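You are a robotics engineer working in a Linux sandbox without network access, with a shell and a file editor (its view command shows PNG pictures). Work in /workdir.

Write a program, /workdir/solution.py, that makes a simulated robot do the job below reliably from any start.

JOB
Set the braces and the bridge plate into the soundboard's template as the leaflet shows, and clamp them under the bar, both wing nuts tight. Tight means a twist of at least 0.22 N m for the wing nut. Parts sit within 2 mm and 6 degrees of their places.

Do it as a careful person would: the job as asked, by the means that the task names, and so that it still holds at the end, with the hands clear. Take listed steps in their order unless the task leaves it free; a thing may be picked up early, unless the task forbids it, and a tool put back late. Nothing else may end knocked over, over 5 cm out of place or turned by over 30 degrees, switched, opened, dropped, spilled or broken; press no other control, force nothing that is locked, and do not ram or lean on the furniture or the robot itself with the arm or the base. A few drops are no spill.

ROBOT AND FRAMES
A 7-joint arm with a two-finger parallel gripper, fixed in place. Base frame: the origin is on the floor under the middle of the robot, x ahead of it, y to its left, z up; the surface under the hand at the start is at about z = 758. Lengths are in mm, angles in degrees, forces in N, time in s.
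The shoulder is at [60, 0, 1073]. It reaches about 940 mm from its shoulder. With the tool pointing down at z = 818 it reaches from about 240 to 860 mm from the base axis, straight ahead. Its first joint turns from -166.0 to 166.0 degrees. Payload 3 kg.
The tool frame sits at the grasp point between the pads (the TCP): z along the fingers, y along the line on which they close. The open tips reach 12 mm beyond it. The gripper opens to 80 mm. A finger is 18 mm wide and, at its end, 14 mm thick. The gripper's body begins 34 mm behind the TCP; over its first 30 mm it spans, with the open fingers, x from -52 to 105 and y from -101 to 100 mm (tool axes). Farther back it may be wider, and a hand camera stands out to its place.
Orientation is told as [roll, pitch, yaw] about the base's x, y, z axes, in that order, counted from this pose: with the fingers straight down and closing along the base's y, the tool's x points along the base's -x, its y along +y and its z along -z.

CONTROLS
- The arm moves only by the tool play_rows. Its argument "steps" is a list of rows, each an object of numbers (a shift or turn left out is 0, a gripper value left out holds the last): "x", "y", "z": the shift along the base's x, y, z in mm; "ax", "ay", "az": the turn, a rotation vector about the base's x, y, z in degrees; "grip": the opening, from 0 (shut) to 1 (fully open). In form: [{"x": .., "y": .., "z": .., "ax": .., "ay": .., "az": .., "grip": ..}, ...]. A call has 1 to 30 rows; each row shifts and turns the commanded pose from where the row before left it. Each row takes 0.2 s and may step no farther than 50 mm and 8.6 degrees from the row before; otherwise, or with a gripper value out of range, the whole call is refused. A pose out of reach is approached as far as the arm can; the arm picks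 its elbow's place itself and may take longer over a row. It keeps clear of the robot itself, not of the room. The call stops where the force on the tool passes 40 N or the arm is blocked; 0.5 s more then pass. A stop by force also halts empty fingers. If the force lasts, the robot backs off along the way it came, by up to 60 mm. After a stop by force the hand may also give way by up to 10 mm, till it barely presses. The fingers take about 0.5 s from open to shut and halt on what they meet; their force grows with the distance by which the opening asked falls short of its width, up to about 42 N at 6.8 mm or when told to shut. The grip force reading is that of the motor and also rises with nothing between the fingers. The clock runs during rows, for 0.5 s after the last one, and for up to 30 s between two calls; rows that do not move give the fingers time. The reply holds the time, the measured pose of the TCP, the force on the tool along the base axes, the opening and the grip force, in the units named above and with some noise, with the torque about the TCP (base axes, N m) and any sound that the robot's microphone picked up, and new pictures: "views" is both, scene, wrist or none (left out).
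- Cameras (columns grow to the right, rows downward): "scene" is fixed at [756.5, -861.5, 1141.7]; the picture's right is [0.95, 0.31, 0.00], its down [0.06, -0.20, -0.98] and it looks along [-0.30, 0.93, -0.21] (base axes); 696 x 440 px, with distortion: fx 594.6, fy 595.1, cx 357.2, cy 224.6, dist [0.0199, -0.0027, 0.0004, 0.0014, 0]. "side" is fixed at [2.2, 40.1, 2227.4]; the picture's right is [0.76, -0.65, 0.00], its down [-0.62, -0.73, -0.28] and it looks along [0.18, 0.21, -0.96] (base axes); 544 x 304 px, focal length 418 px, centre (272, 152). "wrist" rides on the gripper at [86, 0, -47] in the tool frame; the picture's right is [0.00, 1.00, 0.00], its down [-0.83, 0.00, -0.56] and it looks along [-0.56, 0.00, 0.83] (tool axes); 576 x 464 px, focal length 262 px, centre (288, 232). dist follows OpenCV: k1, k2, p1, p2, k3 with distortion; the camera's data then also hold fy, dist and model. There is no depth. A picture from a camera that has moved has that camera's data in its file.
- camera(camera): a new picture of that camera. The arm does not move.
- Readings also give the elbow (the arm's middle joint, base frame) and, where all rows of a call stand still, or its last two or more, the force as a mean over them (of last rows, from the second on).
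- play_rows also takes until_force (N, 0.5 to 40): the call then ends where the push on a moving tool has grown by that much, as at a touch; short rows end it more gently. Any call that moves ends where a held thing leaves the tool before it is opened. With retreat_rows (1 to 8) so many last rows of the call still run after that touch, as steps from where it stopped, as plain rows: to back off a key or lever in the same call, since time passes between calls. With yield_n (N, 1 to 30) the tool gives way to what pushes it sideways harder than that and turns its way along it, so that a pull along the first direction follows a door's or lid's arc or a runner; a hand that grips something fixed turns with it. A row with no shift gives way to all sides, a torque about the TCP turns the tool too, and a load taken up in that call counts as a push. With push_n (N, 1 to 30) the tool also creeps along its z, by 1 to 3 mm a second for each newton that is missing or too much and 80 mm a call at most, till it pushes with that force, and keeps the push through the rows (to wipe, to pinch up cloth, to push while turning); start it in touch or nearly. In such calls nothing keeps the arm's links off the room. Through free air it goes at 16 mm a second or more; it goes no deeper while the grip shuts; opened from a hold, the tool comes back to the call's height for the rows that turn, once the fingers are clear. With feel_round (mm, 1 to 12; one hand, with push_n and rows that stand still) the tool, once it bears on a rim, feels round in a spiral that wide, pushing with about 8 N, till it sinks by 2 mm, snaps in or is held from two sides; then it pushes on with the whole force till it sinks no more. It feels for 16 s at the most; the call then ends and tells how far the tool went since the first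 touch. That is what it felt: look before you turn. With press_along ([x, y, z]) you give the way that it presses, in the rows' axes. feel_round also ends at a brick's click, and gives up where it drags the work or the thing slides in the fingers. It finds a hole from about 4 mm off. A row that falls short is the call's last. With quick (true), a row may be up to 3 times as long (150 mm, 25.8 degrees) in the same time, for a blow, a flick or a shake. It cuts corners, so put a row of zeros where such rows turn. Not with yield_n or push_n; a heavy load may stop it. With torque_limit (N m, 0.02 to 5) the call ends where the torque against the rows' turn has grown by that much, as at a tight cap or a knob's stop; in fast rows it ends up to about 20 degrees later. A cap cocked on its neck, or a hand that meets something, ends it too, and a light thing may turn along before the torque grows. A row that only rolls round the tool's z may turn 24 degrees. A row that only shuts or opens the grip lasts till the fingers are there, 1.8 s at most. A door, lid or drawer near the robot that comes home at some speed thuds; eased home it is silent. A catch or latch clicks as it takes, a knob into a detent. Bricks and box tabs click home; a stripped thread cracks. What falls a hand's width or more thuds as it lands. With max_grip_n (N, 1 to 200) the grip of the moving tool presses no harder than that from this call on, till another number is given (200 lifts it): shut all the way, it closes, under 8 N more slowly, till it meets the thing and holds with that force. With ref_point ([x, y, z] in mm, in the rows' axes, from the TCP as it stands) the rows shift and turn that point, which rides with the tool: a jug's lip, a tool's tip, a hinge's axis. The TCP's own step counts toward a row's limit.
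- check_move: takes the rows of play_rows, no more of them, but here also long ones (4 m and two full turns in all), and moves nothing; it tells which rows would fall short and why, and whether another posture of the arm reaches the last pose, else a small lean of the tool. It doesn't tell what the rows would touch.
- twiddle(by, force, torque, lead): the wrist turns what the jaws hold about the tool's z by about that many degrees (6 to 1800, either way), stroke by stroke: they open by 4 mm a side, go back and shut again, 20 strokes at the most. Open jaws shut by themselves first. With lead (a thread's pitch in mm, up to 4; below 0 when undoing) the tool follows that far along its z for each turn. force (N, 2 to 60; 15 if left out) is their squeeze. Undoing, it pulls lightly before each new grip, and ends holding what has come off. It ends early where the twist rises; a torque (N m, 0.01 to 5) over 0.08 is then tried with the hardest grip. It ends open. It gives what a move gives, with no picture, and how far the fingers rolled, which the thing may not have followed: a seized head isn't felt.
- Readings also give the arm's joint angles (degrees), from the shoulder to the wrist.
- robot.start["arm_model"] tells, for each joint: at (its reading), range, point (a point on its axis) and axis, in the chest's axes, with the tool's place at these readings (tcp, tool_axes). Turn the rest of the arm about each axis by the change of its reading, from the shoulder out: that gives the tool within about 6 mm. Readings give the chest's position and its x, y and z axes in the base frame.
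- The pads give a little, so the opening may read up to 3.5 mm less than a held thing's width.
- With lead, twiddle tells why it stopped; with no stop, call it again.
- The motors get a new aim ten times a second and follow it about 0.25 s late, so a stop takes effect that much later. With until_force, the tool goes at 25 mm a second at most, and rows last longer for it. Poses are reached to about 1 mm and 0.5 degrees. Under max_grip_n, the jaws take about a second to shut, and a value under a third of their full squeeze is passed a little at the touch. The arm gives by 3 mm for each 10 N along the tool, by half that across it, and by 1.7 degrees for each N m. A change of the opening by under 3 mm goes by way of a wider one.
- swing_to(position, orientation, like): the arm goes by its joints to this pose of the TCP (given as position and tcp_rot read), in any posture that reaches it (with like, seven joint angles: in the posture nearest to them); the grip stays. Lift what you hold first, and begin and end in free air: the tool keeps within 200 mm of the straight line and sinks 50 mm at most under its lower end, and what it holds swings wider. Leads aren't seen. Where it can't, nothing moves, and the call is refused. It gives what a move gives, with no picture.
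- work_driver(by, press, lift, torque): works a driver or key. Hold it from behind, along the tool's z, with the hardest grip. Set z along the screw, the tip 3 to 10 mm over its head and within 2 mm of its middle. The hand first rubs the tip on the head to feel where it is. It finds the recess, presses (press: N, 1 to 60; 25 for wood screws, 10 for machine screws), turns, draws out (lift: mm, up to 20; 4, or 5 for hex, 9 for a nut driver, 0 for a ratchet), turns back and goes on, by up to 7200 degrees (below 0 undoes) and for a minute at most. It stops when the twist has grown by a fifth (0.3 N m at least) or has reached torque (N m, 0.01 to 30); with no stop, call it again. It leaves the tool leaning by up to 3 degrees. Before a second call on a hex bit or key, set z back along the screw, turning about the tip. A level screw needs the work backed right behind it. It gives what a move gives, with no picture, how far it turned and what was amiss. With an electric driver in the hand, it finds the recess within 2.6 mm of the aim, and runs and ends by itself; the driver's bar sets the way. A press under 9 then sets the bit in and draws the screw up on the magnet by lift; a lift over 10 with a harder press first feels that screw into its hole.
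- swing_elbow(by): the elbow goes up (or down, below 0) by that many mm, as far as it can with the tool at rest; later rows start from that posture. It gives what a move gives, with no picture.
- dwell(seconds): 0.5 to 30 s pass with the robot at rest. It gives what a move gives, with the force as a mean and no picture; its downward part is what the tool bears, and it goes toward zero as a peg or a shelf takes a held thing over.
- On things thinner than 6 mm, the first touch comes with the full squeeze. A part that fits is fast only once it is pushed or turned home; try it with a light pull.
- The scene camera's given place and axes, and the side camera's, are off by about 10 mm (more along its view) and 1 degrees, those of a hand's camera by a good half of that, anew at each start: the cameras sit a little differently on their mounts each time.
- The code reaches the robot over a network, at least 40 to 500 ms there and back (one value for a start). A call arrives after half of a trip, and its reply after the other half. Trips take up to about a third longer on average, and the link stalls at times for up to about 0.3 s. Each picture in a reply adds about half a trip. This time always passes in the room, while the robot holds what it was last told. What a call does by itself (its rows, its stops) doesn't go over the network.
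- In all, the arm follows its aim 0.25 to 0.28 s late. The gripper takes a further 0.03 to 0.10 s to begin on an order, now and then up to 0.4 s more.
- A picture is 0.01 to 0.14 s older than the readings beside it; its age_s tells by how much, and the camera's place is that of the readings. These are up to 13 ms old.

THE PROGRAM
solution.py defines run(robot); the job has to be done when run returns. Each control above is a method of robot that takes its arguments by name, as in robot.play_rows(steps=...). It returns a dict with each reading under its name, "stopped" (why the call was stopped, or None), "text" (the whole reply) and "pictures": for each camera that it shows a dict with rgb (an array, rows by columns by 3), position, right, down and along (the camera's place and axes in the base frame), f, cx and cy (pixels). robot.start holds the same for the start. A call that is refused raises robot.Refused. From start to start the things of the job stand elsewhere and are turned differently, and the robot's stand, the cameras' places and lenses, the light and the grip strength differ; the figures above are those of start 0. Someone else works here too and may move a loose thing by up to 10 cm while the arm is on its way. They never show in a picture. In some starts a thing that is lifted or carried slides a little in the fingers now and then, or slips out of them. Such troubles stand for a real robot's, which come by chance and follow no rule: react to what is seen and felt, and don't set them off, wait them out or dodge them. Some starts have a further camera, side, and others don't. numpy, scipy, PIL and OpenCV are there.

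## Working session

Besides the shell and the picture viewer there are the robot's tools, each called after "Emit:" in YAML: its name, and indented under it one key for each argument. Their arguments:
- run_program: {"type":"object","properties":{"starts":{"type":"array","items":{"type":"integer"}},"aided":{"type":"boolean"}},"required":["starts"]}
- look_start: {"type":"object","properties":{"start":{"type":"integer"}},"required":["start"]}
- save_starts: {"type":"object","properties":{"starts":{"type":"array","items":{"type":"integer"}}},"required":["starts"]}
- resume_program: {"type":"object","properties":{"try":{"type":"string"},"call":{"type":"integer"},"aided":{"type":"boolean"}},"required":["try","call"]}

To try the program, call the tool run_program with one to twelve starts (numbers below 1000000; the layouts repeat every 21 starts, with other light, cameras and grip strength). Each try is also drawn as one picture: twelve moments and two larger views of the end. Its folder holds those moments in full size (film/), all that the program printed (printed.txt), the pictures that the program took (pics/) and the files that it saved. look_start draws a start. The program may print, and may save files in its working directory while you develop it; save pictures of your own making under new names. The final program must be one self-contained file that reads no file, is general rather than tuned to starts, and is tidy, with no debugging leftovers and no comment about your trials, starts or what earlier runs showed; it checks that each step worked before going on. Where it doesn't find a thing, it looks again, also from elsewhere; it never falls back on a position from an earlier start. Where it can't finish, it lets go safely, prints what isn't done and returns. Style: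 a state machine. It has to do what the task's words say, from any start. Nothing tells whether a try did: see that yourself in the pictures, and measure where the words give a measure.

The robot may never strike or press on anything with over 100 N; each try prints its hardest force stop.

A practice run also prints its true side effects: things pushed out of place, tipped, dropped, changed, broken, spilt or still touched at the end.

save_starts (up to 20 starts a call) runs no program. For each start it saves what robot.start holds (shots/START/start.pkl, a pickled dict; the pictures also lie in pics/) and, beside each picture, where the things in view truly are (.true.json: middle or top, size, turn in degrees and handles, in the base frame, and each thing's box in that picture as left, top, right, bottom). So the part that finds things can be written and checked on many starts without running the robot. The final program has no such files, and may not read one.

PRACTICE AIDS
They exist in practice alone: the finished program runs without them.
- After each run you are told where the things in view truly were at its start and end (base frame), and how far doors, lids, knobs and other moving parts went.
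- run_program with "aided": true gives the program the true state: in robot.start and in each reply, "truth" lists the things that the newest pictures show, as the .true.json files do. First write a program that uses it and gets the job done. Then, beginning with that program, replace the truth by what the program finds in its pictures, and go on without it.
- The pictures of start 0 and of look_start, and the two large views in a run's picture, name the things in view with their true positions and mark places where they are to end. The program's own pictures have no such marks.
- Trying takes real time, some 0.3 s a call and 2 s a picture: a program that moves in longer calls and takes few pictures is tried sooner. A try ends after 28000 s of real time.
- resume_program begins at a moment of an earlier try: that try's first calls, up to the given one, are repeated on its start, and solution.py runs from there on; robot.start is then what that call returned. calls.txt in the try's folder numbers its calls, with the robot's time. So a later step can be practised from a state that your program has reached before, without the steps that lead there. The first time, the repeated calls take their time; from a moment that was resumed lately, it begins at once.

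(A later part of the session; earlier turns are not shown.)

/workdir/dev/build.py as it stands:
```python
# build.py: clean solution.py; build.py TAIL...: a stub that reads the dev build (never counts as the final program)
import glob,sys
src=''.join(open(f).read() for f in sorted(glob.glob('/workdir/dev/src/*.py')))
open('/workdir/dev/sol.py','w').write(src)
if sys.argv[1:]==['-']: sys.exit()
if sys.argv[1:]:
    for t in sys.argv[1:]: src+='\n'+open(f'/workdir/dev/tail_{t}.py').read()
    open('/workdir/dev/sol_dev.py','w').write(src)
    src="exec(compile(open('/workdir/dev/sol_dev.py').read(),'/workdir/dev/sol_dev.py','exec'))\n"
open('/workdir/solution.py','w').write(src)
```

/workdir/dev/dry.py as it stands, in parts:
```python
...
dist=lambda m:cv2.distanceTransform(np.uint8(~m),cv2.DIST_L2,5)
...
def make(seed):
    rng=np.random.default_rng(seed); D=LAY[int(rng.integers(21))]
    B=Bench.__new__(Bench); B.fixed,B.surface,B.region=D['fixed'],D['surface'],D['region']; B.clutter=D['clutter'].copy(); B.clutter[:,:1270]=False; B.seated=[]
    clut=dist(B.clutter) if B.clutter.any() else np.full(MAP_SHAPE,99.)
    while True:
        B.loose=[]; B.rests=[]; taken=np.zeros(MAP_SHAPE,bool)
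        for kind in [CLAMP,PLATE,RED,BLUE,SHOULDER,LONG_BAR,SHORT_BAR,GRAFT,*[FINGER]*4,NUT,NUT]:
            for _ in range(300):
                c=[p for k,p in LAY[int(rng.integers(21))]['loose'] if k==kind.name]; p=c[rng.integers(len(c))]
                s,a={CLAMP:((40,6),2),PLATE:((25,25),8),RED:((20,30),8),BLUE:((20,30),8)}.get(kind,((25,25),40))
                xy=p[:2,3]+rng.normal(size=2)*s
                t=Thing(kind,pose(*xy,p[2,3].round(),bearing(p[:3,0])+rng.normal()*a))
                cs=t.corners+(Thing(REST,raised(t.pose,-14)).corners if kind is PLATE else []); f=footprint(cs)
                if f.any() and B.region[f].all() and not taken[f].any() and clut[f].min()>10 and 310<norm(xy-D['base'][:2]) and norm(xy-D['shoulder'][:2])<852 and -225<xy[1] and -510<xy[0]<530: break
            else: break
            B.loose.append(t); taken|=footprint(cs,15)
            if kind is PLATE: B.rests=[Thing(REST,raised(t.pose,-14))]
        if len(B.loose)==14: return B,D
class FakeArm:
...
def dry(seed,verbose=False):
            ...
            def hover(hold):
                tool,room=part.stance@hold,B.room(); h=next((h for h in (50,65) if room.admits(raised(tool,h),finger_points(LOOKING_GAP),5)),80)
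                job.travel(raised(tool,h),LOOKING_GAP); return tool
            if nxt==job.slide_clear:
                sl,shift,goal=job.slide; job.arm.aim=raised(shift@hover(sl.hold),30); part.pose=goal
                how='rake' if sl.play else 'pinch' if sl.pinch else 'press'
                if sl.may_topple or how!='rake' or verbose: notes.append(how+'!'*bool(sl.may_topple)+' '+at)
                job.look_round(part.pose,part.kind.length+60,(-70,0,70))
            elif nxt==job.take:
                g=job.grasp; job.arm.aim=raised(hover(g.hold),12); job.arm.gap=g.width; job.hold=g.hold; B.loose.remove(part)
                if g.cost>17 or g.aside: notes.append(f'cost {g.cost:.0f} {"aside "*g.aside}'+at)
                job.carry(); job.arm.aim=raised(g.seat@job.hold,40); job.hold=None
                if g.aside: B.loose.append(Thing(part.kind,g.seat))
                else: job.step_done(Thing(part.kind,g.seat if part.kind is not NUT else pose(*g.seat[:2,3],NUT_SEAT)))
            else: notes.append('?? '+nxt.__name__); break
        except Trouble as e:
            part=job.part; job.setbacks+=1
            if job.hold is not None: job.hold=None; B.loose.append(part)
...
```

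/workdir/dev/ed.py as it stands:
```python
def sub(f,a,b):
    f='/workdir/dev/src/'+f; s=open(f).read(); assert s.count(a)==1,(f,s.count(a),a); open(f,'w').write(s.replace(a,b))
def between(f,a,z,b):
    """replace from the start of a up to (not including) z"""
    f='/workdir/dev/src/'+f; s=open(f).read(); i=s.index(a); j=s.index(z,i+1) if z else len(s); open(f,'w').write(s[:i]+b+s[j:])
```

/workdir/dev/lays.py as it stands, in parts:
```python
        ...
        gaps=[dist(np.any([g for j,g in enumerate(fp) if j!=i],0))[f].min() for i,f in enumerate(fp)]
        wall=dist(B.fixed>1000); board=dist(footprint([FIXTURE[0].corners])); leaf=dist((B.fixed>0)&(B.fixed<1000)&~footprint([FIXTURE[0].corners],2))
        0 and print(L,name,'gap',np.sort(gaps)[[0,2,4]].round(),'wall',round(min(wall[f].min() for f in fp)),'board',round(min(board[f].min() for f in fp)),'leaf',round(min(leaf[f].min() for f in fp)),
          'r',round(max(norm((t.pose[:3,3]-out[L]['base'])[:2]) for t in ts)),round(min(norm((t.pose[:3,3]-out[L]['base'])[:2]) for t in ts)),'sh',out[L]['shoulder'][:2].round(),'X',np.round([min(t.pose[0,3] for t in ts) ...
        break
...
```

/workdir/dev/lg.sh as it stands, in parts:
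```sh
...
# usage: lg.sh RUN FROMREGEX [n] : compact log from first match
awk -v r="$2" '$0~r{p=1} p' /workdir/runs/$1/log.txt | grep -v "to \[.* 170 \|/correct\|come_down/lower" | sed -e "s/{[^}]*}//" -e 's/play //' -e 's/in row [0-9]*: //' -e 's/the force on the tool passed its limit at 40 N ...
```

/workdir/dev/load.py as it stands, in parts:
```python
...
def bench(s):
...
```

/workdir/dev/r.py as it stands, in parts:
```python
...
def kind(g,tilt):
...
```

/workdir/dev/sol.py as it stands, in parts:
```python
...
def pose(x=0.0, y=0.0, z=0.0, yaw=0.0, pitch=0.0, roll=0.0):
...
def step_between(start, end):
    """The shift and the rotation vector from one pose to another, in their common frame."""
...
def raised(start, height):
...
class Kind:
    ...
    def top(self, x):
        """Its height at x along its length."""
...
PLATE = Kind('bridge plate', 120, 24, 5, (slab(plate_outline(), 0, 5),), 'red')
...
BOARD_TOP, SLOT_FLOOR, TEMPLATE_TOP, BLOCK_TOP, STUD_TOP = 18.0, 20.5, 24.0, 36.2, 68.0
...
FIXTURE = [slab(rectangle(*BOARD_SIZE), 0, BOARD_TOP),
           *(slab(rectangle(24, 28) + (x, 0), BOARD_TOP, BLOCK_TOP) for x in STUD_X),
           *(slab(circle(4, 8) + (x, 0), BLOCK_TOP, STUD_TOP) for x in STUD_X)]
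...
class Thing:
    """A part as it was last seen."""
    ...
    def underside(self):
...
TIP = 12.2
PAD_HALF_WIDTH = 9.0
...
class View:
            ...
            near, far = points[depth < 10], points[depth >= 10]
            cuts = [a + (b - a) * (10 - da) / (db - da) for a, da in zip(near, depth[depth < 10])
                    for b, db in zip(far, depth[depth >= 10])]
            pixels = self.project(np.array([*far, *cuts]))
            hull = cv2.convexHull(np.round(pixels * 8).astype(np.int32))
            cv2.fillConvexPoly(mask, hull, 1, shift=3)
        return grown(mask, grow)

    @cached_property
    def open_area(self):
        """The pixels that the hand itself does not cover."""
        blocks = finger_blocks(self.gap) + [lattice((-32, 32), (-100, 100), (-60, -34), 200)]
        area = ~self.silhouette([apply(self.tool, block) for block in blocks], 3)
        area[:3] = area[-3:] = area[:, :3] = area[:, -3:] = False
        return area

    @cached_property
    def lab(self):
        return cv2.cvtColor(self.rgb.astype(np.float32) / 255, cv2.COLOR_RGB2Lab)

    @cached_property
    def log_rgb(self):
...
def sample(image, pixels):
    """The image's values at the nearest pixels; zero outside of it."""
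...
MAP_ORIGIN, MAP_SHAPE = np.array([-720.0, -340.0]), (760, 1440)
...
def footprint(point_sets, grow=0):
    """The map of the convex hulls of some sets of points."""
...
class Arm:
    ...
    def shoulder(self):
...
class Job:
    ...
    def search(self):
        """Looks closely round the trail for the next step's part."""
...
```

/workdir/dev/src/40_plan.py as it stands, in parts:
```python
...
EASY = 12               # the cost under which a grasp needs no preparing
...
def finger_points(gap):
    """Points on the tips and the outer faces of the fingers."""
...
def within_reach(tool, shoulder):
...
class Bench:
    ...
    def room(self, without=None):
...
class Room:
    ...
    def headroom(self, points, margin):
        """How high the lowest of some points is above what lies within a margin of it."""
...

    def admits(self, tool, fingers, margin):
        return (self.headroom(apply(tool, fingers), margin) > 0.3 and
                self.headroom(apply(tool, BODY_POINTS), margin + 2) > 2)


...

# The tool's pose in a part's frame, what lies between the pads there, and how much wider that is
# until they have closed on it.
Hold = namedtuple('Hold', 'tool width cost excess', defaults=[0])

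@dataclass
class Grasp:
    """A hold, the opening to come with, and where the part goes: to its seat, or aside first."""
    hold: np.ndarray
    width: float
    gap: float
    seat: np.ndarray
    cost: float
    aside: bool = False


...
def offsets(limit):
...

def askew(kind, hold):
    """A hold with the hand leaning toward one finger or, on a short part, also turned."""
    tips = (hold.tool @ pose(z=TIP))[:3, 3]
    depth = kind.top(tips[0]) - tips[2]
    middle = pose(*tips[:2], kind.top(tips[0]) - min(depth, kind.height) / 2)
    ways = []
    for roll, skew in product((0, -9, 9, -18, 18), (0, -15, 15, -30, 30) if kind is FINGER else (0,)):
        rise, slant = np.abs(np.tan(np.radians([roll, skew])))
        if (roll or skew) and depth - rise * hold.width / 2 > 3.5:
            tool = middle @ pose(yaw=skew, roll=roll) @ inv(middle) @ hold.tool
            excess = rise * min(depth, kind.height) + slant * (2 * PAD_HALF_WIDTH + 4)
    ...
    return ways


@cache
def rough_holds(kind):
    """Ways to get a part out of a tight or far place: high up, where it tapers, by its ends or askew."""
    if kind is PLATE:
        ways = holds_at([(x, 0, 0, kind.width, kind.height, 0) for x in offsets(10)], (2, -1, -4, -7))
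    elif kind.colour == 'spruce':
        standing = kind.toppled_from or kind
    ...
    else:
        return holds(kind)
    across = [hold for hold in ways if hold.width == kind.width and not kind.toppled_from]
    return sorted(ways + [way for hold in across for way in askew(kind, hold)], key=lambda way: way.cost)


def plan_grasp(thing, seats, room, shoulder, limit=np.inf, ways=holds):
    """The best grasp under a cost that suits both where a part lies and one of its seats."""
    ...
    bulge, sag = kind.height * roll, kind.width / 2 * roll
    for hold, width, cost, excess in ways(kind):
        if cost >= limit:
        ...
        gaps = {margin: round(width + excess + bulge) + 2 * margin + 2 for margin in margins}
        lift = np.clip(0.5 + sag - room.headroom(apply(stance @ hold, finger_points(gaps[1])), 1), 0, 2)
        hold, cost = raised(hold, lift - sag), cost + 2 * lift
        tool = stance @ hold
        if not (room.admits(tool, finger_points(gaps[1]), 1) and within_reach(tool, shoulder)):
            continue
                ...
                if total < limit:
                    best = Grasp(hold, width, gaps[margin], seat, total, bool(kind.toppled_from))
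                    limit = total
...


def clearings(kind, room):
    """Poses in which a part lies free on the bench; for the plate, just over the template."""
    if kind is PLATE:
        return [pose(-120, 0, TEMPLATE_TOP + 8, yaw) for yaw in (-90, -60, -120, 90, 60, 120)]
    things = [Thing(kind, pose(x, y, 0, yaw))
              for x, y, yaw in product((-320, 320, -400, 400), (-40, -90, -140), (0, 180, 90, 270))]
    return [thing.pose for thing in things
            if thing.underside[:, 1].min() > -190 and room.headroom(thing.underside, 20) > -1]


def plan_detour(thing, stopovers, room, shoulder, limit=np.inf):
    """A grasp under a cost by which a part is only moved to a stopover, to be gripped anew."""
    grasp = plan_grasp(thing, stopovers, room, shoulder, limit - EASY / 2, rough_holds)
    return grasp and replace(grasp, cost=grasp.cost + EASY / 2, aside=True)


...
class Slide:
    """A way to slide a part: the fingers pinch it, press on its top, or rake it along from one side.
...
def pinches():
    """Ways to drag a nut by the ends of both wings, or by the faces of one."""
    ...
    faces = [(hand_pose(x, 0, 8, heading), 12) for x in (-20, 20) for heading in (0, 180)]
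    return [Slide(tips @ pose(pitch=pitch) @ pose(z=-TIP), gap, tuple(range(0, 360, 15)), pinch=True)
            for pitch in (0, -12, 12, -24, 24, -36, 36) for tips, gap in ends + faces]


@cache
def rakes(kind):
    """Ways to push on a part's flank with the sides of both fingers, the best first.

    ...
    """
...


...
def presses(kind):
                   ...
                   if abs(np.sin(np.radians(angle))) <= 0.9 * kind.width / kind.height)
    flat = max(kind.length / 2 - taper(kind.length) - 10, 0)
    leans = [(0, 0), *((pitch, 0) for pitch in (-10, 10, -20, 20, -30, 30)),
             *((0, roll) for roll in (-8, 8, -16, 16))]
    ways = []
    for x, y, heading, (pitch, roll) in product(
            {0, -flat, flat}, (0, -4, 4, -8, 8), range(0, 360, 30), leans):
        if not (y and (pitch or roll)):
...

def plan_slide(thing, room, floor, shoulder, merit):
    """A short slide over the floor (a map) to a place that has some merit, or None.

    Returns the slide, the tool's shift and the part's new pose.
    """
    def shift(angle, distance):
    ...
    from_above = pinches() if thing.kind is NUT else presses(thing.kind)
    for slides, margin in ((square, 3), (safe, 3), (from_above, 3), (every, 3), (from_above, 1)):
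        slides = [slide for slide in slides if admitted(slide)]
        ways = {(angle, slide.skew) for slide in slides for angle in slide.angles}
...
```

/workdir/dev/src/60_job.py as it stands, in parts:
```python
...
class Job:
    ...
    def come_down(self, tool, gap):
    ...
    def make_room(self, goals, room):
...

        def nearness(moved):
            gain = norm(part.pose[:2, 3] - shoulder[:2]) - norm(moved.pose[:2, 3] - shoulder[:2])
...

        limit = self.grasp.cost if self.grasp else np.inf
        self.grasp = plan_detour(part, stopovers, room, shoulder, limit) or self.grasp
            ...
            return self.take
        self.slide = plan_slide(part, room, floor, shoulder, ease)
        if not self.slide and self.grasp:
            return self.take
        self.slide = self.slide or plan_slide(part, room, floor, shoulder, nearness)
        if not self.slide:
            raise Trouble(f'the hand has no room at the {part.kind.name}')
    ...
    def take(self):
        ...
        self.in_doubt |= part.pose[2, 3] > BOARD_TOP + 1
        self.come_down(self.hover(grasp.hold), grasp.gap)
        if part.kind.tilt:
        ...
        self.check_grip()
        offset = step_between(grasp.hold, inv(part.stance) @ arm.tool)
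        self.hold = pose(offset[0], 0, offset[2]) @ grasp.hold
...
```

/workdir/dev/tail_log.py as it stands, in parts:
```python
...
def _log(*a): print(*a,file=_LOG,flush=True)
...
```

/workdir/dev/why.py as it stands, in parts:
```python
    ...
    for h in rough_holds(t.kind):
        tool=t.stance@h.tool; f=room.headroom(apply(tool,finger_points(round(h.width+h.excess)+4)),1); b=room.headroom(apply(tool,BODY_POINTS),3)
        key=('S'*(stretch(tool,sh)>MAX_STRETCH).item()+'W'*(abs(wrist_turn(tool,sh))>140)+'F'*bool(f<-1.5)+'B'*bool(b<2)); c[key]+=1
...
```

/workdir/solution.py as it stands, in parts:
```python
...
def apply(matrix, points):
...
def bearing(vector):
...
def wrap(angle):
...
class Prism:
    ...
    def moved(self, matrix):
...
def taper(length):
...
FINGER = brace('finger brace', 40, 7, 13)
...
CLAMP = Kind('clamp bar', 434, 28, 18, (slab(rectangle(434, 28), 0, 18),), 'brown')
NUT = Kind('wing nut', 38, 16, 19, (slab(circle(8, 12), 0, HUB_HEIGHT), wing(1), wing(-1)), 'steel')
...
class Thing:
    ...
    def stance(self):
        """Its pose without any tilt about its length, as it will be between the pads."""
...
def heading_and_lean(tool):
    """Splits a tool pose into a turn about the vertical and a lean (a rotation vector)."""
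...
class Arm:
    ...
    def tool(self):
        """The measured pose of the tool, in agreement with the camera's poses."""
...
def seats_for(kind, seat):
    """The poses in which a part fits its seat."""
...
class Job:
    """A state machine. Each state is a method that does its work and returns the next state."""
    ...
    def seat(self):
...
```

View /workdir/dev/t.png

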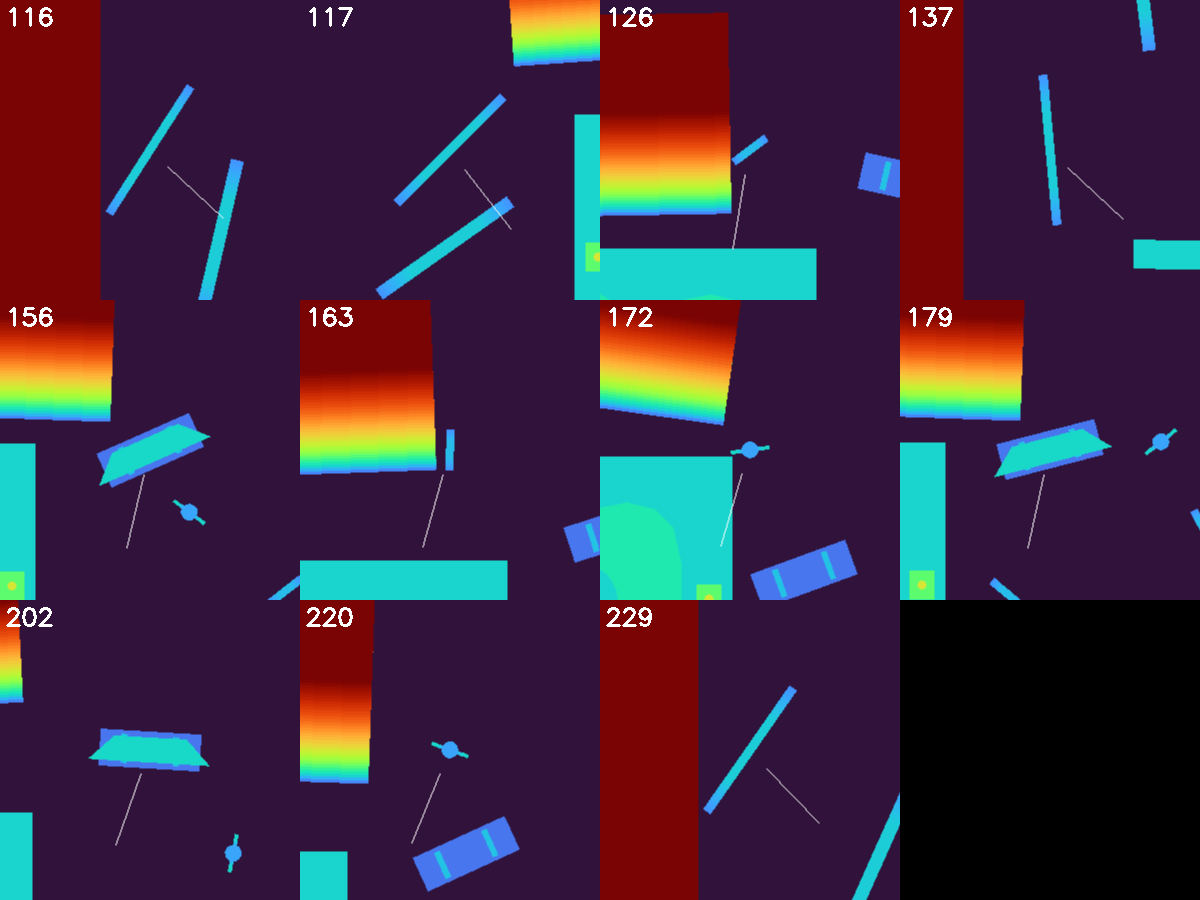

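```bash
cd /workdir && python3 - <<'E'
import sys; sys.path.insert(0,'dev')
from ed import *
f='40_plan.py'
sub(f,"for x in offsets(10)], (2, -1, -4, -7))","for x in offsets(25)], (2, -1, -4, -7))")
between(f,'def clearings(kind, room):','def plan_detour','''def clearings(kind, room):
    """Poses in which a part lies free on the bench or on the tail of the template.

    The fingertips may reach below the plate, so its poses are some way up.
    """
    if kind is PLATE:
        return [pose(-120, 0, TEMPLATE_TOP + 15, yaw) for yaw in (-90, -60, -120, 90, 60, 120)]
    places = [*product((-320, 320, -400, 400), (-40, -90, -140), (0,), (0, 180, 90, 270)),
              *product((-160,), (0,), (TEMPLATE_TOP,), (90, 270))]
    things = [Thing(kind, pose(*place)) for place in places]
    return [thing.pose for thing in things
            if thing.underside[:, 1].min() > -190 and room.headroom(thing.underside, 20) > -1]


''')
between(f,'''    return [Slide(tips @ pose(pitch=pitch)''','''@cache
def rakes''','''    leans = sorted(product((0, -12, 12, -24, 24, -36, 36), (0, -9, 9, -18, 18)),
                   key=lambda lean: abs(lean[0]) + 3 * abs(lean[1]))
    return [Slide(tips @ pose(0, 0, 0, 0, *lean) @ pose(z=-TIP), gap, tuple(range(0, 360, 15)), pinch=True)
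            for lean in leans for tips, gap in ends * (not lean[1]) + faces]


''')
sub(f,"{0, -flat, flat}, (0, -4, 4, -8, 8)","{0, -flat, flat, -1.5 * flat, 1.5 * flat}, (0, -4, 4, -8, 8)")
sub(f,'''    def admits(self, tool, fingers, margin):''','''    @cached_property
    def elbowroom(self):
        """The map of the distance to the wall or the leaflet, as far as it matters to the hand."""
        return np.minimum(cv2.distanceTransform(np.uint8(self.heights <= STUD_TOP), cv2.DIST_L2, 5), 130)

    def admits(self, tool, fingers, margin):''')
f='60_job.py'
between(f,'        def nearness(moved):','        limit = self.grasp.cost','''        def remoteness(thing):
            place = thing.pose[:2, 3]
            return norm(place - shoulder[:2]) - sample(room.elbowroom, place[None] - MAP_ORIGIN)[0]

''')
sub(f,'''        self.slide = self.slide or plan_slide(part, room, floor, shoulder, nearness)
''','''        for gain in (45, 15):
            self.slide = self.slide or plan_slide(part, room, floor, shoulder, lambda moved: max(
                remoteness(part) - remoteness(moved) - gain, 0))
''')
s=open('dev/dry.py').read()
s=s.replace("    while True:\n        B.loose=[]","    leaf=dist((B.fixed>0)&(B.fixed<1000)&~footprint([FIXTURE[0].corners],2))\n    while True:\n        B.loose=[]").replace("clut[f].min()>10 and","clut[f].min()>10 and (seed<300 or leaf[f].min()>15) and")
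open('dev/dry.py','w').write(s)
E
python3 dev/build.py -; cd dev; (OMP_NUM_THREADS=1 timeout 570 python3 dry.py 116 117 126 156 163 172 > /tmp/dryA.txt 2>&1 & OMP_NUM_THREADS=1 timeout 570 python3 dry.py 179 202 220 229 137 > /tmp/dryB.txt 2>&1; wait); cat /tmp/dryA.txt /tmp/dryB.txt | cut -c1-250
```

```text
116 41 press long t@[-510.0, -17.0],57; rake! long t@[-472.0, 7.0],57
117 57 press blue-m@[-490.0, -36.0],-88; press long t@[-350.0, 107.0],45; cost 27 aside long t@[-361.0, 74.0],45
126 10 cost 19 aside bridge@[320.0, 210.0],-13; T:the hand has no room at the finger brace@[159.0, 241.0],37; FAIL
156 26 cost 37 aside bridge@[340.0, 136.0],24; cost 28 aside long t@[-466.0, -98.0],-94
163 12 press finger@[483.0, -0.0],91; T:the hand has no room at the finger brace@[168.0, 253.0],89; FAIL
172 12 pinch wing n@[243.0, 149.0],-172
179 9 T:the hand has no room at the bridge plate@[330.0, 135.0],15; FAIL
202 24 cost 42 aside bridge@[343.0, 205.0],-3; press long t@[-502.0, -32.0],67
220 31 cost 26 aside long t@[-472.0, 139.0],39; pinch wing n@[328.0, 244.0],160
229 35 press long t@[-508.0, 40.0],55; rake! long t@[-469.0, 62.0],55
137 46 press blue-m@[-498.0, -34.0],-88; press blue-m@[-482.0, -64.0],-88; cost 23 aside blue-m@[-465.0, -95.0],-88; press short @[326.0, 238.0],44
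```

```bash
cd /workdir && python3 - <<'E'
import sys; sys.path.insert(0,'dev')
from ed import *
f='40_plan.py'
sub(f,"{0, -flat, flat, -1.5 * flat, 1.5 * flat}, (0, -4, 4, -8, 8)","{0, -flat, flat, -brink, brink}, (0, -4, 4, -8, 8)")
sub(f,'''    flat = max(kind.length / 2 - taper(kind.length) - 10, 0)
''','''    flat = max(kind.length / 2 - taper(kind.length) - 10, 0)
    brink = flat and flat + 14
''')
E
cat > dev/tail_x18.py <<'E'

# force askew detours and leaned pinches
from collections import Counter
_choose18=Job.choose; _CNT=Counter(); _rng=np.random.default_rng()
def _angles(h):
    r=h.tool[:3,:3]; return abs(round(np.degrees(np.arcsin(r[2,1])))),round(np.degrees(np.arcsin(r[2,0]))),round(wrap(2*(bearing(r[:,1])-90))/2)
def choose(self):
    nxt=_choose18(self); key=len(self.steps)
    if _J.get('plate_only') and key<14: return self.finish
    if nxt!=self.take or self.grasp.aside or self.part.kind is CLAMP or _CNT[key]>=(3 if self.part.kind is NUT else 1): return nxt
    _CNT[key]+=1; part=self.part; room=self.bench.room(part); sh=self.arm.shoulder; seats=seats_for(*self.steps[0])
    for _ in range(12):
        if part.kind is NUT:
            al=[s for s in pinches() if norm(heading_and_lean(s.hold)[1])>17]; al=[s for s in al if s.gap==(46,12,12)[_CNT[key]-1]]
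            s=al[_rng.integers(len(al))]; shift=pose(*apply(pose(yaw=_rng.uniform(0,360)),(35,0,0))); moved=Thing(NUT,shift@part.stance)
            if all(within_reach(t,sh) and room.admits(t,finger_points(s.gap),3) for t in (part.stance@s.hold,shift@part.stance@s.hold)) and room.headroom(moved.underside,15)>-2 and moved.pose[1,3]>-190:
                self.slide=(s,shift,moved.pose); _log('FORCED pinch gap',s.gap,'roll,pitch',_angles(Hold(s.hold,0,0))[:2]); return self.slide_clear
            continue
        roll=_rng.choice([18,18,9] if part.kind is not FINGER else [18,9,0,0]); pitch=_rng.choice([0,8,16,24,32])*_rng.choice([-1,1]); skew=_rng.choice([15,30,30]) if part.kind is FINGER else 0
        ways=[h for h in rough_holds(part.kind) if h.excess and (lambda a:a[0]==roll and abs(a[1]-pitch)<4 and abs(abs(a[2])-skew)<3)(_angles(h))]
        stop=[p for p in clearings(part.kind,room) if plan_grasp(Thing(part.kind,p),seats,room,sh,EASY)]
        if _rng.uniform()<.5: stop=[p for p in stop if p[2,3]>5] or stop
        g=plan_grasp(part,stop,room,sh,np.inf,lambda k:ways)
        if g:
            self.grasp=replace(g,aside=True); _log('FORCED',part.kind.name[:6],'roll,pitch,skew',roll,pitch,skew,'tips',(g.hold@pose(z=TIP))[:3,3],'gap',g.gap,'to',g.seat[:3,3],round(bearing(g.seat[:3,0]))); return self.take
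    return nxt
Job.choose=choose
E
echo "_J['plate_only']=True" > dev/tail_x19.py; python3 dev/build.py log x18; cat solution.py
```

```text
exec(compile(open('/workdir/dev/sol_dev.py').read(),'/workdir/dev/sol_dev.py','exec'))
```

Emit:
run_program:
  starts: [279,285,290]

```text
start 279: the program ran to its end; ended at 1839 s after 950 calls; force stops 0; side effects: none; picture: runs/060_start279/film.png
truly, at the start (base frame, mm): red-marked cross brace middle [670.0, -154.0, 748.0], turned -43.0 degrees; blue-marked cross brace middle [682.0, -102.0, 748.0], turned 137.0 degrees; wide shoulder brace middle [734.0, -107.0, 748.0], turned -47.0 degrees; long tone bar middle [717.0, 30.0, 748.0], turned -178.0 degrees; short tone bar middle [126.0, -457.0, 748.0], turned -90.0 degrees; finger brace middle [254.0, -277.0, 746.0], turned -74.0 degrees; finger brace middle [160.0, -372.0, 746.0], turned 91.0 degrees; finger brace middle [138.0, -559.0, 746.0], turned -153.0 degrees; finger brace middle [1.0, -626.0, 746.0], turned -90.0 degrees; flat neck graft middle [181.0, -627.0, 744.0], turned -160.0 degrees; bridge plate middle [297.0, -708.0, 756.0], turned -19.0 degrees; clamp bar middle [430.0, -106.0, 749.0], turned 40.0 degrees; wing nut middle [286.0, -572.0, 750.0], turned 61.0 degrees; wing nut middle [233.0, -670.0, 750.0], turned -171.0 degrees
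truly, at the end (base frame, mm): red-marked cross brace middle [444.0, -339.0, 768.0], turned -90.0 degrees; blue-marked cross brace middle [473.0, -369.0, 768.0], turned -180.0 degrees; wide shoulder brace middle [367.0, -446.0, 768.0], turned -45.0 degrees; long tone bar middle [530.0, -292.0, 768.0], turned -30.0 degrees; short tone bar middle [537.0, -255.0, 768.0], turned -27.0 degrees; finger brace middle [412.0, -269.0, 767.0], turned 0.0 degrees; finger brace middle [543.0, -401.0, 767.0], turned 90.0 degrees; finger brace middle [503.0, -400.0, 767.0], turned -90.0 degrees; finger brace middle [412.0, -310.0, 767.0], turned 0.0 degrees; flat neck graft middle [348.0, -466.0, 765.0], turned 135.0 degrees; bridge plate middle [490.0, -323.0, 763.0], turned -135.0 degrees; clamp bar middle [457.0, -358.0, 785.0], turned 45.0 degrees; wing nut middle [599.0, -214.0, 804.0], turned 38.0 degrees; wing nut middle [313.0, -500.0, 804.0], turned 66.0 degrees; leaflet middle [698.0, -495.0, 873.0], turned -134.0 degrees
take: something is in the way of the fingers
carry: the part has left the hand
take: the finger brace is not where it was
slide_clear: the part has left the hand

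start 285: the program ran to its end; ended at 1628 s after 889 calls; force stops 0; side effects: none; picture: runs/060_start285/film.png
truly, at the start (base frame, mm): red-marked cross brace middle [132.0, 551.0, 748.0], turned 41.0 degrees; blue-marked cross brace middle [177.0, 662.0, 748.0], turned 45.0 degrees; wide shoulder brace middle [10.0, 609.0, 748.0], turned -94.0 degrees; long tone bar middle [127.0, 777.0, 748.0], turned 101.0 degrees; short tone bar middle [529.0, 153.0, 748.0], turned 42.0 degrees; finger brace middle [454.0, 82.0, 746.0], turned 52.0 degrees; finger brace middle [735.0, 225.0, 746.0], turned 94.0 degrees; finger brace middle [538.0, 20.0, 746.0], turned -157.0 degrees; finger brace middle [781.0, 114.0, 746.0], turned 130.0 degrees; flat neck graft middle [545.0, 106.0, 744.0], turned 28.0 degrees; bridge plate middle [639.0, 214.0, 756.0], turned 50.0 degrees; clamp bar middle [279.0, 263.0, 749.0], turned -46.0 degrees; wing nut middle [575.0, -24.0, 750.0], turned -93.0 degrees; wing nut middle [696.0, 305.0, 750.0], turned 45.0 degrees
truly, at the end (base frame, mm): red-marked cross brace middle [375.0, 408.0, 768.0], turned 0.0 degrees; blue-marked cross brace middle [405.0, 438.0, 768.0], turned -90.0 degrees; wide shoulder brace middle [482.0, 332.0, 768.0], turned 45.0 degrees; long tone bar middle [327.0, 494.0, 768.0], turned 60.0 degrees; short tone bar middle [291.0, 503.0, 768.0], turned 63.0 degrees; finger brace middle [345.0, 377.0, 767.0], turned 90.0 degrees; finger brace middle [437.0, 508.0, 767.0], turned -180.0 degrees; finger brace middle [306.0, 377.0, 767.0], turned -90.0 degrees; finger brace middle [436.0, 468.0, 767.0], turned 0.0 degrees; flat neck graft middle [501.0, 312.0, 765.0], turned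 45.0 degrees; bridge plate middle [359.0, 455.0, 763.0], turned -45.0 degrees; clamp bar middle [393.0, 421.0, 785.0], turned -45.0 degrees; wing nut middle [250.0, 564.0, 804.0], turned -37.0 degrees; wing nut middle [535.0, 278.0, 804.0], turned -55.0 degrees; leaflet middle [657.0, 570.0, 873.0], turned -44.0 degrees
take: the finger brace is not where it was

start 290: the program ran to its end; ended at 1848 s after 959 calls; force stops 0; side effects: none; picture: runs/060_start290/film.png
truly, at the start (base frame, mm): red-marked cross brace middle [152.0, 618.0, 748.0], turned 45.0 degrees; blue-marked cross brace middle [131.0, 688.0, 748.0], turned -133.0 degrees; wide shoulder brace middle [76.0, 693.0, 748.0], turned 46.0 degrees; long tone bar middle [70.0, 797.0, 748.0], turned -124.0 degrees; short tone bar middle [476.0, 212.0, 748.0], turned 42.0 degrees; finger brace middle [561.0, 152.0, 746.0], turned 130.0 degrees; finger brace middle [699.0, 366.0, 746.0], turned 33.0 degrees; finger brace middle [636.0, 373.0, 746.0], turned 152.0 degrees; finger brace middle [659.0, 180.0, 746.0], turned -92.0 degrees; flat neck graft middle [732.0, 128.0, 744.0], turned 47.0 degrees; bridge plate middle [677.0, 270.0, 756.0], turned 54.0 degrees; clamp bar middle [260.0, 363.0, 749.0], turned -42.0 degrees; wing nut middle [579.0, 214.0, 750.0], turned 2.0 degrees; wing nut middle [490.0, 150.0, 750.0], turned 131.0 degrees; leaflet middle [559.0, 765.0, 873.0], turned -53.0 degrees
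truly, at the end (base frame, mm): red-marked cross brace middle [375.0, 479.0, 768.0], turned 0.0 degrees; blue-marked cross brace middle [405.0, 508.0, 768.0], turned -90.0 degrees; wide shoulder brace middle [481.0, 402.0, 768.0], turned -135.0 degrees; long tone bar middle [327.0, 565.0, 768.0], turned 60.0 degrees; short tone bar middle [290.0, 573.0, 768.0], turned 63.0 degrees; finger brace middle [305.0, 448.0, 767.0], turned -90.0 degrees; finger brace middle [436.0, 538.0, 767.0], turned 0.0 degrees; finger brace middle [345.0, 448.0, 767.0], turned -90.0 degrees; finger brace middle [436.0, 578.0, 767.0], turned 0.0 degrees; flat neck graft middle [500.0, 384.0, 765.0], turned 45.0 degrees; bridge plate middle [359.0, 526.0, 763.0], turned -45.0 degrees; clamp bar middle [393.0, 491.0, 785.0], turned -45.0 degrees; wing nut middle [250.0, 634.0, 804.0], turned 163.0 degrees; wing nut middle [535.0, 349.0, 804.0], turned 135.0 degrees; leaflet middle [559.0, 765.0, 873.0], turned -53.0 degrees
seat: the wide shoulder brace is not between the fingers
recover: the part has left the hand
```

```bash
cd /workdir; cat > dev/forced.py <<'E'
import sys,glob,re
for d in sorted(glob.glob(f'/workdir/runs/{sys.argv[1]}*')):
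    print(d[-12:]); cur=None
    for l in open(d+'/log.txt'):
        l=re.sub(r' +',' ',l.strip())
        if l.startswith('FORCED'): cur=l[7:].replace('roll,pitch,skew ','').replace('roll,pitch ','').replace('[ ','[').replace('. ',' ').replace('.]',']')
        elif cur and '/grip' in l: cur+=' G'+l.split('gap')[-1]+' F'+str(round(max(abs(float(x)) for x in re.search(r'F \[([^]]*)\]',l)[1].split())))
        elif cur and 'TROUBLE' in l: cur+=' !'+l[8:40]
        elif cur and (l.startswith('trace') or l.startswith('survey')):
            print(' ',cur,'=>',re.sub(r'\.\d+(?=[] ].*\] .*pics)','',l.split('->')[-1]).split('pics')[0].replace('[ ','[')); cur=None
E
python3 dev/forced.py 060
```

```text
060_start279
  bridge 9 -8 0 tips [-10 -0.82 -2.68] gap 37 to [-120 0 39] -120 G 23.2 F0 =>  [-118 -0 24] [-0 0 -118.62] 0.94 
  red-ma 18 32 0 tips [-15 -1.04 11.43] gap 14 to [-160 0 24] -90 !something is in the way of the f => survey red-marked cross brace t 190.1 pic 25
  blue-m 18 8 0 tips [80 -1.09 8.42] gap 16 to [-160 0 24] 90 G 7.1 F0 !the part has left the hand =>  [-131 2 23] [-0 0 -89.19] LYING 0.92 
  long t 18 0 0 tips [0 -0.93 10.15] gap 22 to [-160 0 24] -90 G 6.9 F1 =>  [-156 0 24] [-0 0 -89.56] LYING 0.76 
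  short 18 0 0 tips [0 -0.93 10.15] gap 22 to [-320 -40 0] 90 G 6.9 F1 =>  [-315 -40 -0] [-0 -0 90. ] 0.92 
  finger 0 8 30 tips [-0 0 3.25] gap 32 to [-320 -40 0] 180 G 6.4 F0 =>  [-320 -40 -0] [-1 0 -150.12] 0.88 
  finger 18 0 30 tips [-0.46 -0.8 8.84] gap 26 to [-320 -90 0] 180 G 5.7 F0 =>  [-322 -92 -0] [0 0 150.48] 0.77 
  finger 18 0 15 tips [0.24 -0.9 8.19] gap 19 to [-320 -40 0] 180 !the finger brace is not where it => survey finger brace t 890.0 pic 91
  finger 0 -24 15 tips [-5 -0 5.66] gap 21 to [-320 -40 0] -90 G 6.3 F1 =>  [-318 -39 -0] [0 -0 -75. ] 0.91 
  wide s 18 -8 0 tips [0 -1.2 8.95] gap 19 to [-320 -40 0] 90 G 10.8 F5 =>  [-319 -38 -0] [0 -0 89.07] 0.79 
  pinch gap 46 (0, 24) G 38.0 F0 =>  [346 56 0] [0 0 -36.35] 0.6 
  pinch gap 12 (0, 36) G 2.8 F0 =>  [299 7 0] [-0 0 15.53] 0.48 
  pinch gap 12 (0, 24) G 3.2 F0 =>  [357 23 -0] [0 0 -35 ] 0.59 
  pinch gap 46 (0, -24) G 38.6 F0 !the part has left the hand =>  [360 29 0] [0 0 -49 ] 0.6 
  pinch gap 12 (7, 36) G 2.9 F0 =>  [398 28 0] [-0 0 -45 ] 0.52 
  pinch gap 12 (18, 12) G 2.8 F0 =>  [396 -10 -0] [0 0 -49 ] 0.57 
060_start285
  bridge 9 24 0 tips [-10 -0.91 -2.89] gap 31 to [-120 0 39] -120 G 23.5 F3 =>  [-120 1 24] [-0 0 -120.13] 0.82 
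  red-ma 18 16 0 tips [0 -1.01 9.64] gap 16 to [-160 0 24] -90 G 7.3 F3 =>  [-164 1 24] [-0 0 -90.35] 0.89 
  blue-m 18 8 0 tips [-80 -1.09 8.42] gap 16 to [-160 0 24] 90 G 7.3 F0 =>  [-155 -0 24] [-0 0 89.02] 0.91 
  long t 9 16 0 tips [45 0.56 7.02] gap 21 to [-160 0 24] -90 G 7.5 F0 =>  [-158 1 24 ] [-0 0 -90.02] 0.75 
  short 9 32 0 tips [0 -0.53 9.31] gap 21 to [-320 -40 0] 180 G 7.3 F2 =>  [-320 -37 -0] [-0 -0. -179.62] 0.92 
  finger 0 -32 30 tips [0 0 6.77] gap 32 to [-320 -40 0] 90 G 6.3 F0 =>  [-321 -39 -0] [0 -0 119.58] 0.89 
  finger 0 -24 15 tips [0 0 5.66] gap 25 to [-320 -90 0] 0 !the finger brace is not where it => survey finger brace t 650.8 pic 72
  finger 9 16 30 tips [-0.24 -0.41 7.1 ] gap 27 to [-320 -40 0] 180 G 6.0 F3 =>  [-316 -40 -0] [1 0 149.92] 0.77 
  finger 0 32 15 tips [0 0 6.77] gap 25 to [-320 -40 0] 180 G 6.3 F0 =>  [-320 -39 -0] [-1 0 -165.01] 0.87 
  wide s 9 0 0 tips [0 -0.9 4.57] gap 26 to [-320 -40 0] 90 G 11.5 F0 =>  [-319 -40 -0] [0 -0 89.91] 0.94 
  pinch gap 46 (0, -24) G 3.0 F0 =>  [313 155 0] [-0 -0 168.92] 0.44 
  pinch gap 12 (0, -36) G 3.0 F0 =>  [436 -151 -0 ] [0 -0 132.92] 0.76 
  pinch gap 12 (8, 24) G 2.9 F0 =>  [469 -143 -0] [0 0 -49.02] 0.71 
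  pinch gap 46 (0, -24) G 3.0 F0 =>  [355 164 0] [-0 -0 65.27] 0.66 
  pinch gap 12 (0, -36) G 3.1 F0 =>  [386 178 0] [0 -0 65.01] 0.74 
  pinch gap 12 (0, 24) G 2.9 F0 =>  [410 151 0] [0 -0 65.12] 0.79 
060_start290
  bridge 18 0 0 tips [-10 -2.01 -2.7 ] gap 30 to [-120 0 39] -120 G 22.5 F5 =>  [-119 -0 24] [0 -0 -120.16] 0.89 
  red-ma 18 -16 0 tips [20 -1.01 9.64] gap 16 to [-400 -40 0] -90 G 7.3 F1 =>  [-403 -40 -0] [-0 0 -90.22] 0.89 
  blue-m 9 32 0 tips [0 -0.53 9.31] gap 21 to [-160 0 24] -90 G 7.0 F0 =>  [-162 0 24] [-0 -0 -89.71] 0.88 
  long t 9 0 0 tips [45 -0.75 4.56] gap 22 to [-160 0 24] 90 G 7.1 F0 =>  [-158 -0 23] [-0 -0 90.23] 0.92 
  short 9 0 0 tips [0 -0.9 4.57] gap 22 to [-320 -40 0] 90 G 7.2 F0 =>  [-317 -39 -0] [-0 0 89.95] 0.92 
  finger 9 0 30 tips [-0.23 -0.41 7.04] gap 33 to [-320 -40 0] 0 G 5.7 F1 =>  [-319 -40 -0] [-0 -0 -30. ] 0.89 
  finger 0 32 30 tips [-0 0 6.77] gap 32 to [320 -140 0] 0 G 6.1 F0 =>  [319 -140 -0] [0 0 29.6] 0.91 
  finger 0 -32 30 tips [0 -0 6.77] gap 32 to [-320 -90 0] 90 G 6.0 F1 =>  [-321 -91 -0] [0 0 59.84] 0.9 
  finger 0 0 30 tips [0 0 2] gap 32 to [-320 -40 0] 180 G 6.2 F1 =>  [-321 -41 -0] [-0 -0 -149.89] 0.91 
  wide s 9 0 0 tips [0 -0.9 4.57] gap 26 to [-320 -40 0] 90 G 11.2 F0 =>  [-319 -41 -0] [0 -0 89.48] 0.94 
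  pinch gap 46 (0, -36) G 2.7 F0 =>  [342 -151 0] [0 0 -80.31] 0.8 
  pinch gap 12 (8, -24) G 3.2 F0 =>  [359 -78 -0. ] [0 -0 42.29] 0.77 
  pinch gap 12 (18, 0) G 2.9 F0 =>  [312 -134 0] [0 0 -81.48] 0.82 
  pinch gap 46 (0, 36) G 38.1 F0 =>  [311 -99 -0] [-0 -0 98.63] 0.82 
  pinch gap 12 (18, 0) G 2.6 F0 =>  [284 -130 0] [-0 -0 86.26] 0.87 
  pinch gap 12 (0, 24) G 3.2 F0 =>  [317 -116 0] [0 -0 86 ] 0.79 
```

```bash
cd /workdir && python3 - <<'E'
import sys; sys.path.insert(0,'dev')
from ed import *
f='40_plan.py'
between(f,"# The tool's pose in a part's frame, what lies","@dataclass\nclass Grasp",'''# The tool's pose in a part's frame, and what lies between the pads there. The hand may come askew by
# some turn, with an excess of opening; the part then turns to the pads as they close.
Hold = namedtuple('Hold', 'tool width cost askew excess', defaults=[np.eye(4), 0])


''')
sub(f,'''    hold: np.ndarray
    width: float
''','''    hold: np.ndarray
    askew: np.ndarray
    width: float
''')
between(f,'def askew(kind, hold):','@cache\ndef rough_holds','''def askew_holds(kind, hold):
    """Ways to come to a hold with the hand leaning toward one finger or, on a short part, also turned."""
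    tips = (hold.tool @ pose(z=TIP))[:3, 3]
    depth = kind.top(tips[0]) - tips[2]
    overlap = min(depth, kind.height)
    middle = pose(*tips[:2], kind.top(tips[0]) - overlap / 2)
    ways = []
    for roll, skew in product((0, -9, 9, -18, 18), (0, -15, 15, -30, 30) if kind is FINGER else (0,)):
        rise, slant = np.abs(np.tan(np.radians([roll, skew])))
        if (roll or skew) and depth - rise * hold.width / 2 > 3.5:
            ways.append(Hold(hold.tool, hold.width, hold.cost + 4 + abs(roll) / 2 + abs(skew) / 5,
                             middle @ pose(yaw=skew, roll=roll) @ inv(middle),
                             rise * overlap + slant * (2 * PAD_HALF_WIDTH + 4)))
    return ways


''')
sub(f,'''    across = [hold for hold in ways if hold.width == kind.width and not kind.toppled_from]
    return sorted(ways + [way for hold in across for way in askew(kind, hold)], key=lambda way: way.cost)
''','''    if not kind.toppled_from:
        ways += [way for hold in ways if hold.width == kind.width for way in askew_holds(kind, hold)]
    return sorted(ways, key=lambda way: way.cost)
''')
sub(f,"for hold, width, cost, excess in ways(kind):","for hold, width, cost, askew, excess in ways(kind):")
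sub(f,'''        lift = np.clip(0.5 + sag - room.headroom(apply(stance @ hold, finger_points(gaps[1])), 1), 0, 2)
        hold, cost = raised(hold, lift - sag), cost + 2 * lift
        tool = stance @ hold
''','''        headroom = room.headroom(apply(stance @ askew @ hold, finger_points(gaps[1])), 1)
        lift = np.clip(0.5 + sag - headroom, 0, 2)
        hold, cost = raised(hold, lift - sag), cost + 2 * lift
        tool = stance @ askew @ hold
''')
sub(f,"best = Grasp(hold, width, gaps","best = Grasp(hold, askew, width, gaps")
sub(f,"TEMPLATE_TOP + 15, yaw)","TEMPLATE_TOP + 8, yaw)")
f='60_job.py'
sub(f,"self.come_down(self.hover(grasp.hold), grasp.gap)","self.come_down(self.hover(grasp.askew @ grasp.hold), grasp.gap)")
sub(f,"offset = step_between(grasp.hold, inv(part.stance) @ arm.tool)","offset = step_between(grasp.hold, inv(part.stance @ grasp.askew) @ arm.tool)")
s=open('dev/dry.py').read().replace("hover(g.hold)","hover(g.askew@g.hold)"); open('dev/dry.py','w').write(s)
s=open('dev/why.py').read().replace("t.stance@h.tool","t.stance@h.askew@h.tool"); open('dev/why.py','w').write(s)
s=open('dev/tail_x18.py').read().replace("r=h.tool[:3,:3]","r=(h.askew@h.tool)[:3,:3]"); open('dev/tail_x18.py','w').write(s)
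E
python3 dev/build.py -; awk '/^carry wide/{n++} n==2' runs/060_start290/log.txt | head -14 | sed -e 's/np.float64//g' -e 's/  */ /g' | cut -c1-200; grep -A6 "FORCED red" runs/060_start279/log.txt | sed -e 's/np.float64//g' -e 's/  */ /g' | cut -c1-200
```

```text
carry wide shoulder brace t 1015.6 pic 96
seat wide shoulder brace t 1024.2 pic 96
 TROUBLE the wide shoulder brace is not between the fingers
recover wide shoulder brace t 1024.2 pic 96
 EXC recover/clear_hand/rise the part has left the hand at [125.32 3.33 58.6 ] gap 0.1 t 1025.1 stopped in row 1: the held thing left the tool; the commanded pose is now the measured one
 TROUBLE the part has left the hand
recover wide shoulder brace t 1025.1 pic 96
search wide shoulder brace t 1026.9 pic 96
 trace wide shoulde from [42.45 18.14 90.5 ] to [124.97 4.22 36.34] 90 -> [136.41 6.33 28.19] [-3.98 -4.69 49.74] ON BACK 0.87 pics [96, 97, 98]
 fit search/fit_in_seat wide shoulde [ 2.53 -1.11 -13.91 -3.81 -2.39 0.16] 0.23 pics [96, 97, 98]
choose wide shoulder brace t 1039.6 pic 99
 part [136.41 6.33 28.19] 50 grasp (array([10. , 0. , 14.2]), 0, array([0., 0.]), 24, (0.6)) slide False cpu 1
take wide shoulder brace t 1039.6 pic 99
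 fit take/hover wide shoulde [-0.33 0.38 0. 0. 0. -0.18] 0.68 pics [99]
FORCED red-ma roll,pitch,skew 18 32 0 tips [-15. -1.04 11.43] gap 14 to [-160. 0. 24.] -90
take red-marked cross brace t 172.3 pic 24
 fit take/hover red-marked c [-0.54 -0.17 0. 0. 0. -0.03] 0.61 pics [24]
 play take/come_down/come_near/correct {'until_force': 5} [-0.38 0.52 0.56 -0.18 0.03 0.09] F [ 0.21 -0.5 0.1 ] T [0.01, 0.02, 0.02] gap 13.9
 play take/come_down/lower {'until_force': 5} in row 4: TOUCH [ 0.47 -0.05 11.35 -0.18 0.03 0.09] F [ 0.64 0.63 -0.8 ] T [0.01, 0.0, 0.0] gap 13.9
 TROUBLE something is in the way of the fingers
recover red-marked cross brace t 187.1 pic 25
```

```bash
cd /workdir && python3 - <<'E'
import sys; sys.path.insert(0,'dev')
from ed import *
f='40_plan.py'
sub(f,'''def plan_slide(thing, room, floor, shoulder, merit):
    """A short slide over the floor (a map) to a place that has some merit, or None.

    Returns the slide, the tool's shift and the part's new pose.
''','''def plan_slide(thing, room, floor, shoulder, merit, bold=True):
    """A short slide over the floor (a map) to a place that has some merit, or None.

    Returns the slide, the tool's shift and the part's new pose. A bold one may topple the part.
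''')
sub(f,'''    for slides, margin in ((square, 3), (safe, 3), (from_above, 3), (every, 3), (from_above, 1)):
''','''    for slides, margin in [(square, 3), (safe, 3), (from_above, 3)] + bold * [(every, 3), (from_above, 1)]:
''')
f='60_job.py'
sub(f,"self.slide = plan_slide(part, room, floor, shoulder, ease)","self.slide = plan_slide(part, room, floor, shoulder, ease, bold=not self.grasp or self.setbacks > 0)")
E
python3 dev/build.py -; cd dev; (OMP_NUM_THREADS=1 nohup python3 dry.py 300 400 > /workdir/dev/dryA.txt 2>&1 &) ; (OMP_NUM_THREADS=1 nohup python3 dry.py 400 500 > /workdir/dev/dryB.txt 2>&1 &); sleep 570; cat dryA.txt dryB.txt | wc -l
```

```text
74
```

```bash
cd /workdir/dev; sleep 575; cat dryA.txt dryB.txt | wc -l
```

```text
148
```

```bash
cd /workdir/dev; for i in $(seq 56); do pgrep -f dry.py >/dev/null || break; sleep 10; done; cat dryA.txt dryB.txt | wc -l; grep -h "FAIL\|COVER\|T:\|stretch\|rror" dryA.txt dryB.txt | cut -c1-200; cat dryA.txt dryB.txt | grep -o "\(press\|rake!\|pinch\|aside\) [a-z]*" | sort | uniq -c | tr '\n' ';' | sed 's/  */ /g'
```

```text
200
387 19 cost 24 aside bridge@[370.0, 133.0],11; press clamp @[68.0, -173.0],-2; stretch 726
390 16 press red-ma@[-240.0, 10.0],-94; T:the hand has no room at the finger brace@[281.0, 239.0],-19; FAIL
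447 22 rake! long t@[-504.0, -143.0],101; press finger@[284.0, 218.0],-24; T:the hand has no room at the wing nut@[271.0, 271.0],158; FAIL
492 9 T:the hand has no room at the bridge plate@[307.0, 128.0],9; FAIL
 1 aside blue; 12 aside bridge; 3 aside finger; 5 aside long; 3 aside short; 15 pinch wing; 5 press blue; 11 press clamp; 34 press finger; 2 press flat; 28 press long; 8 press red; 1 press short; 2 rake! blue; 3 rake! long;
```

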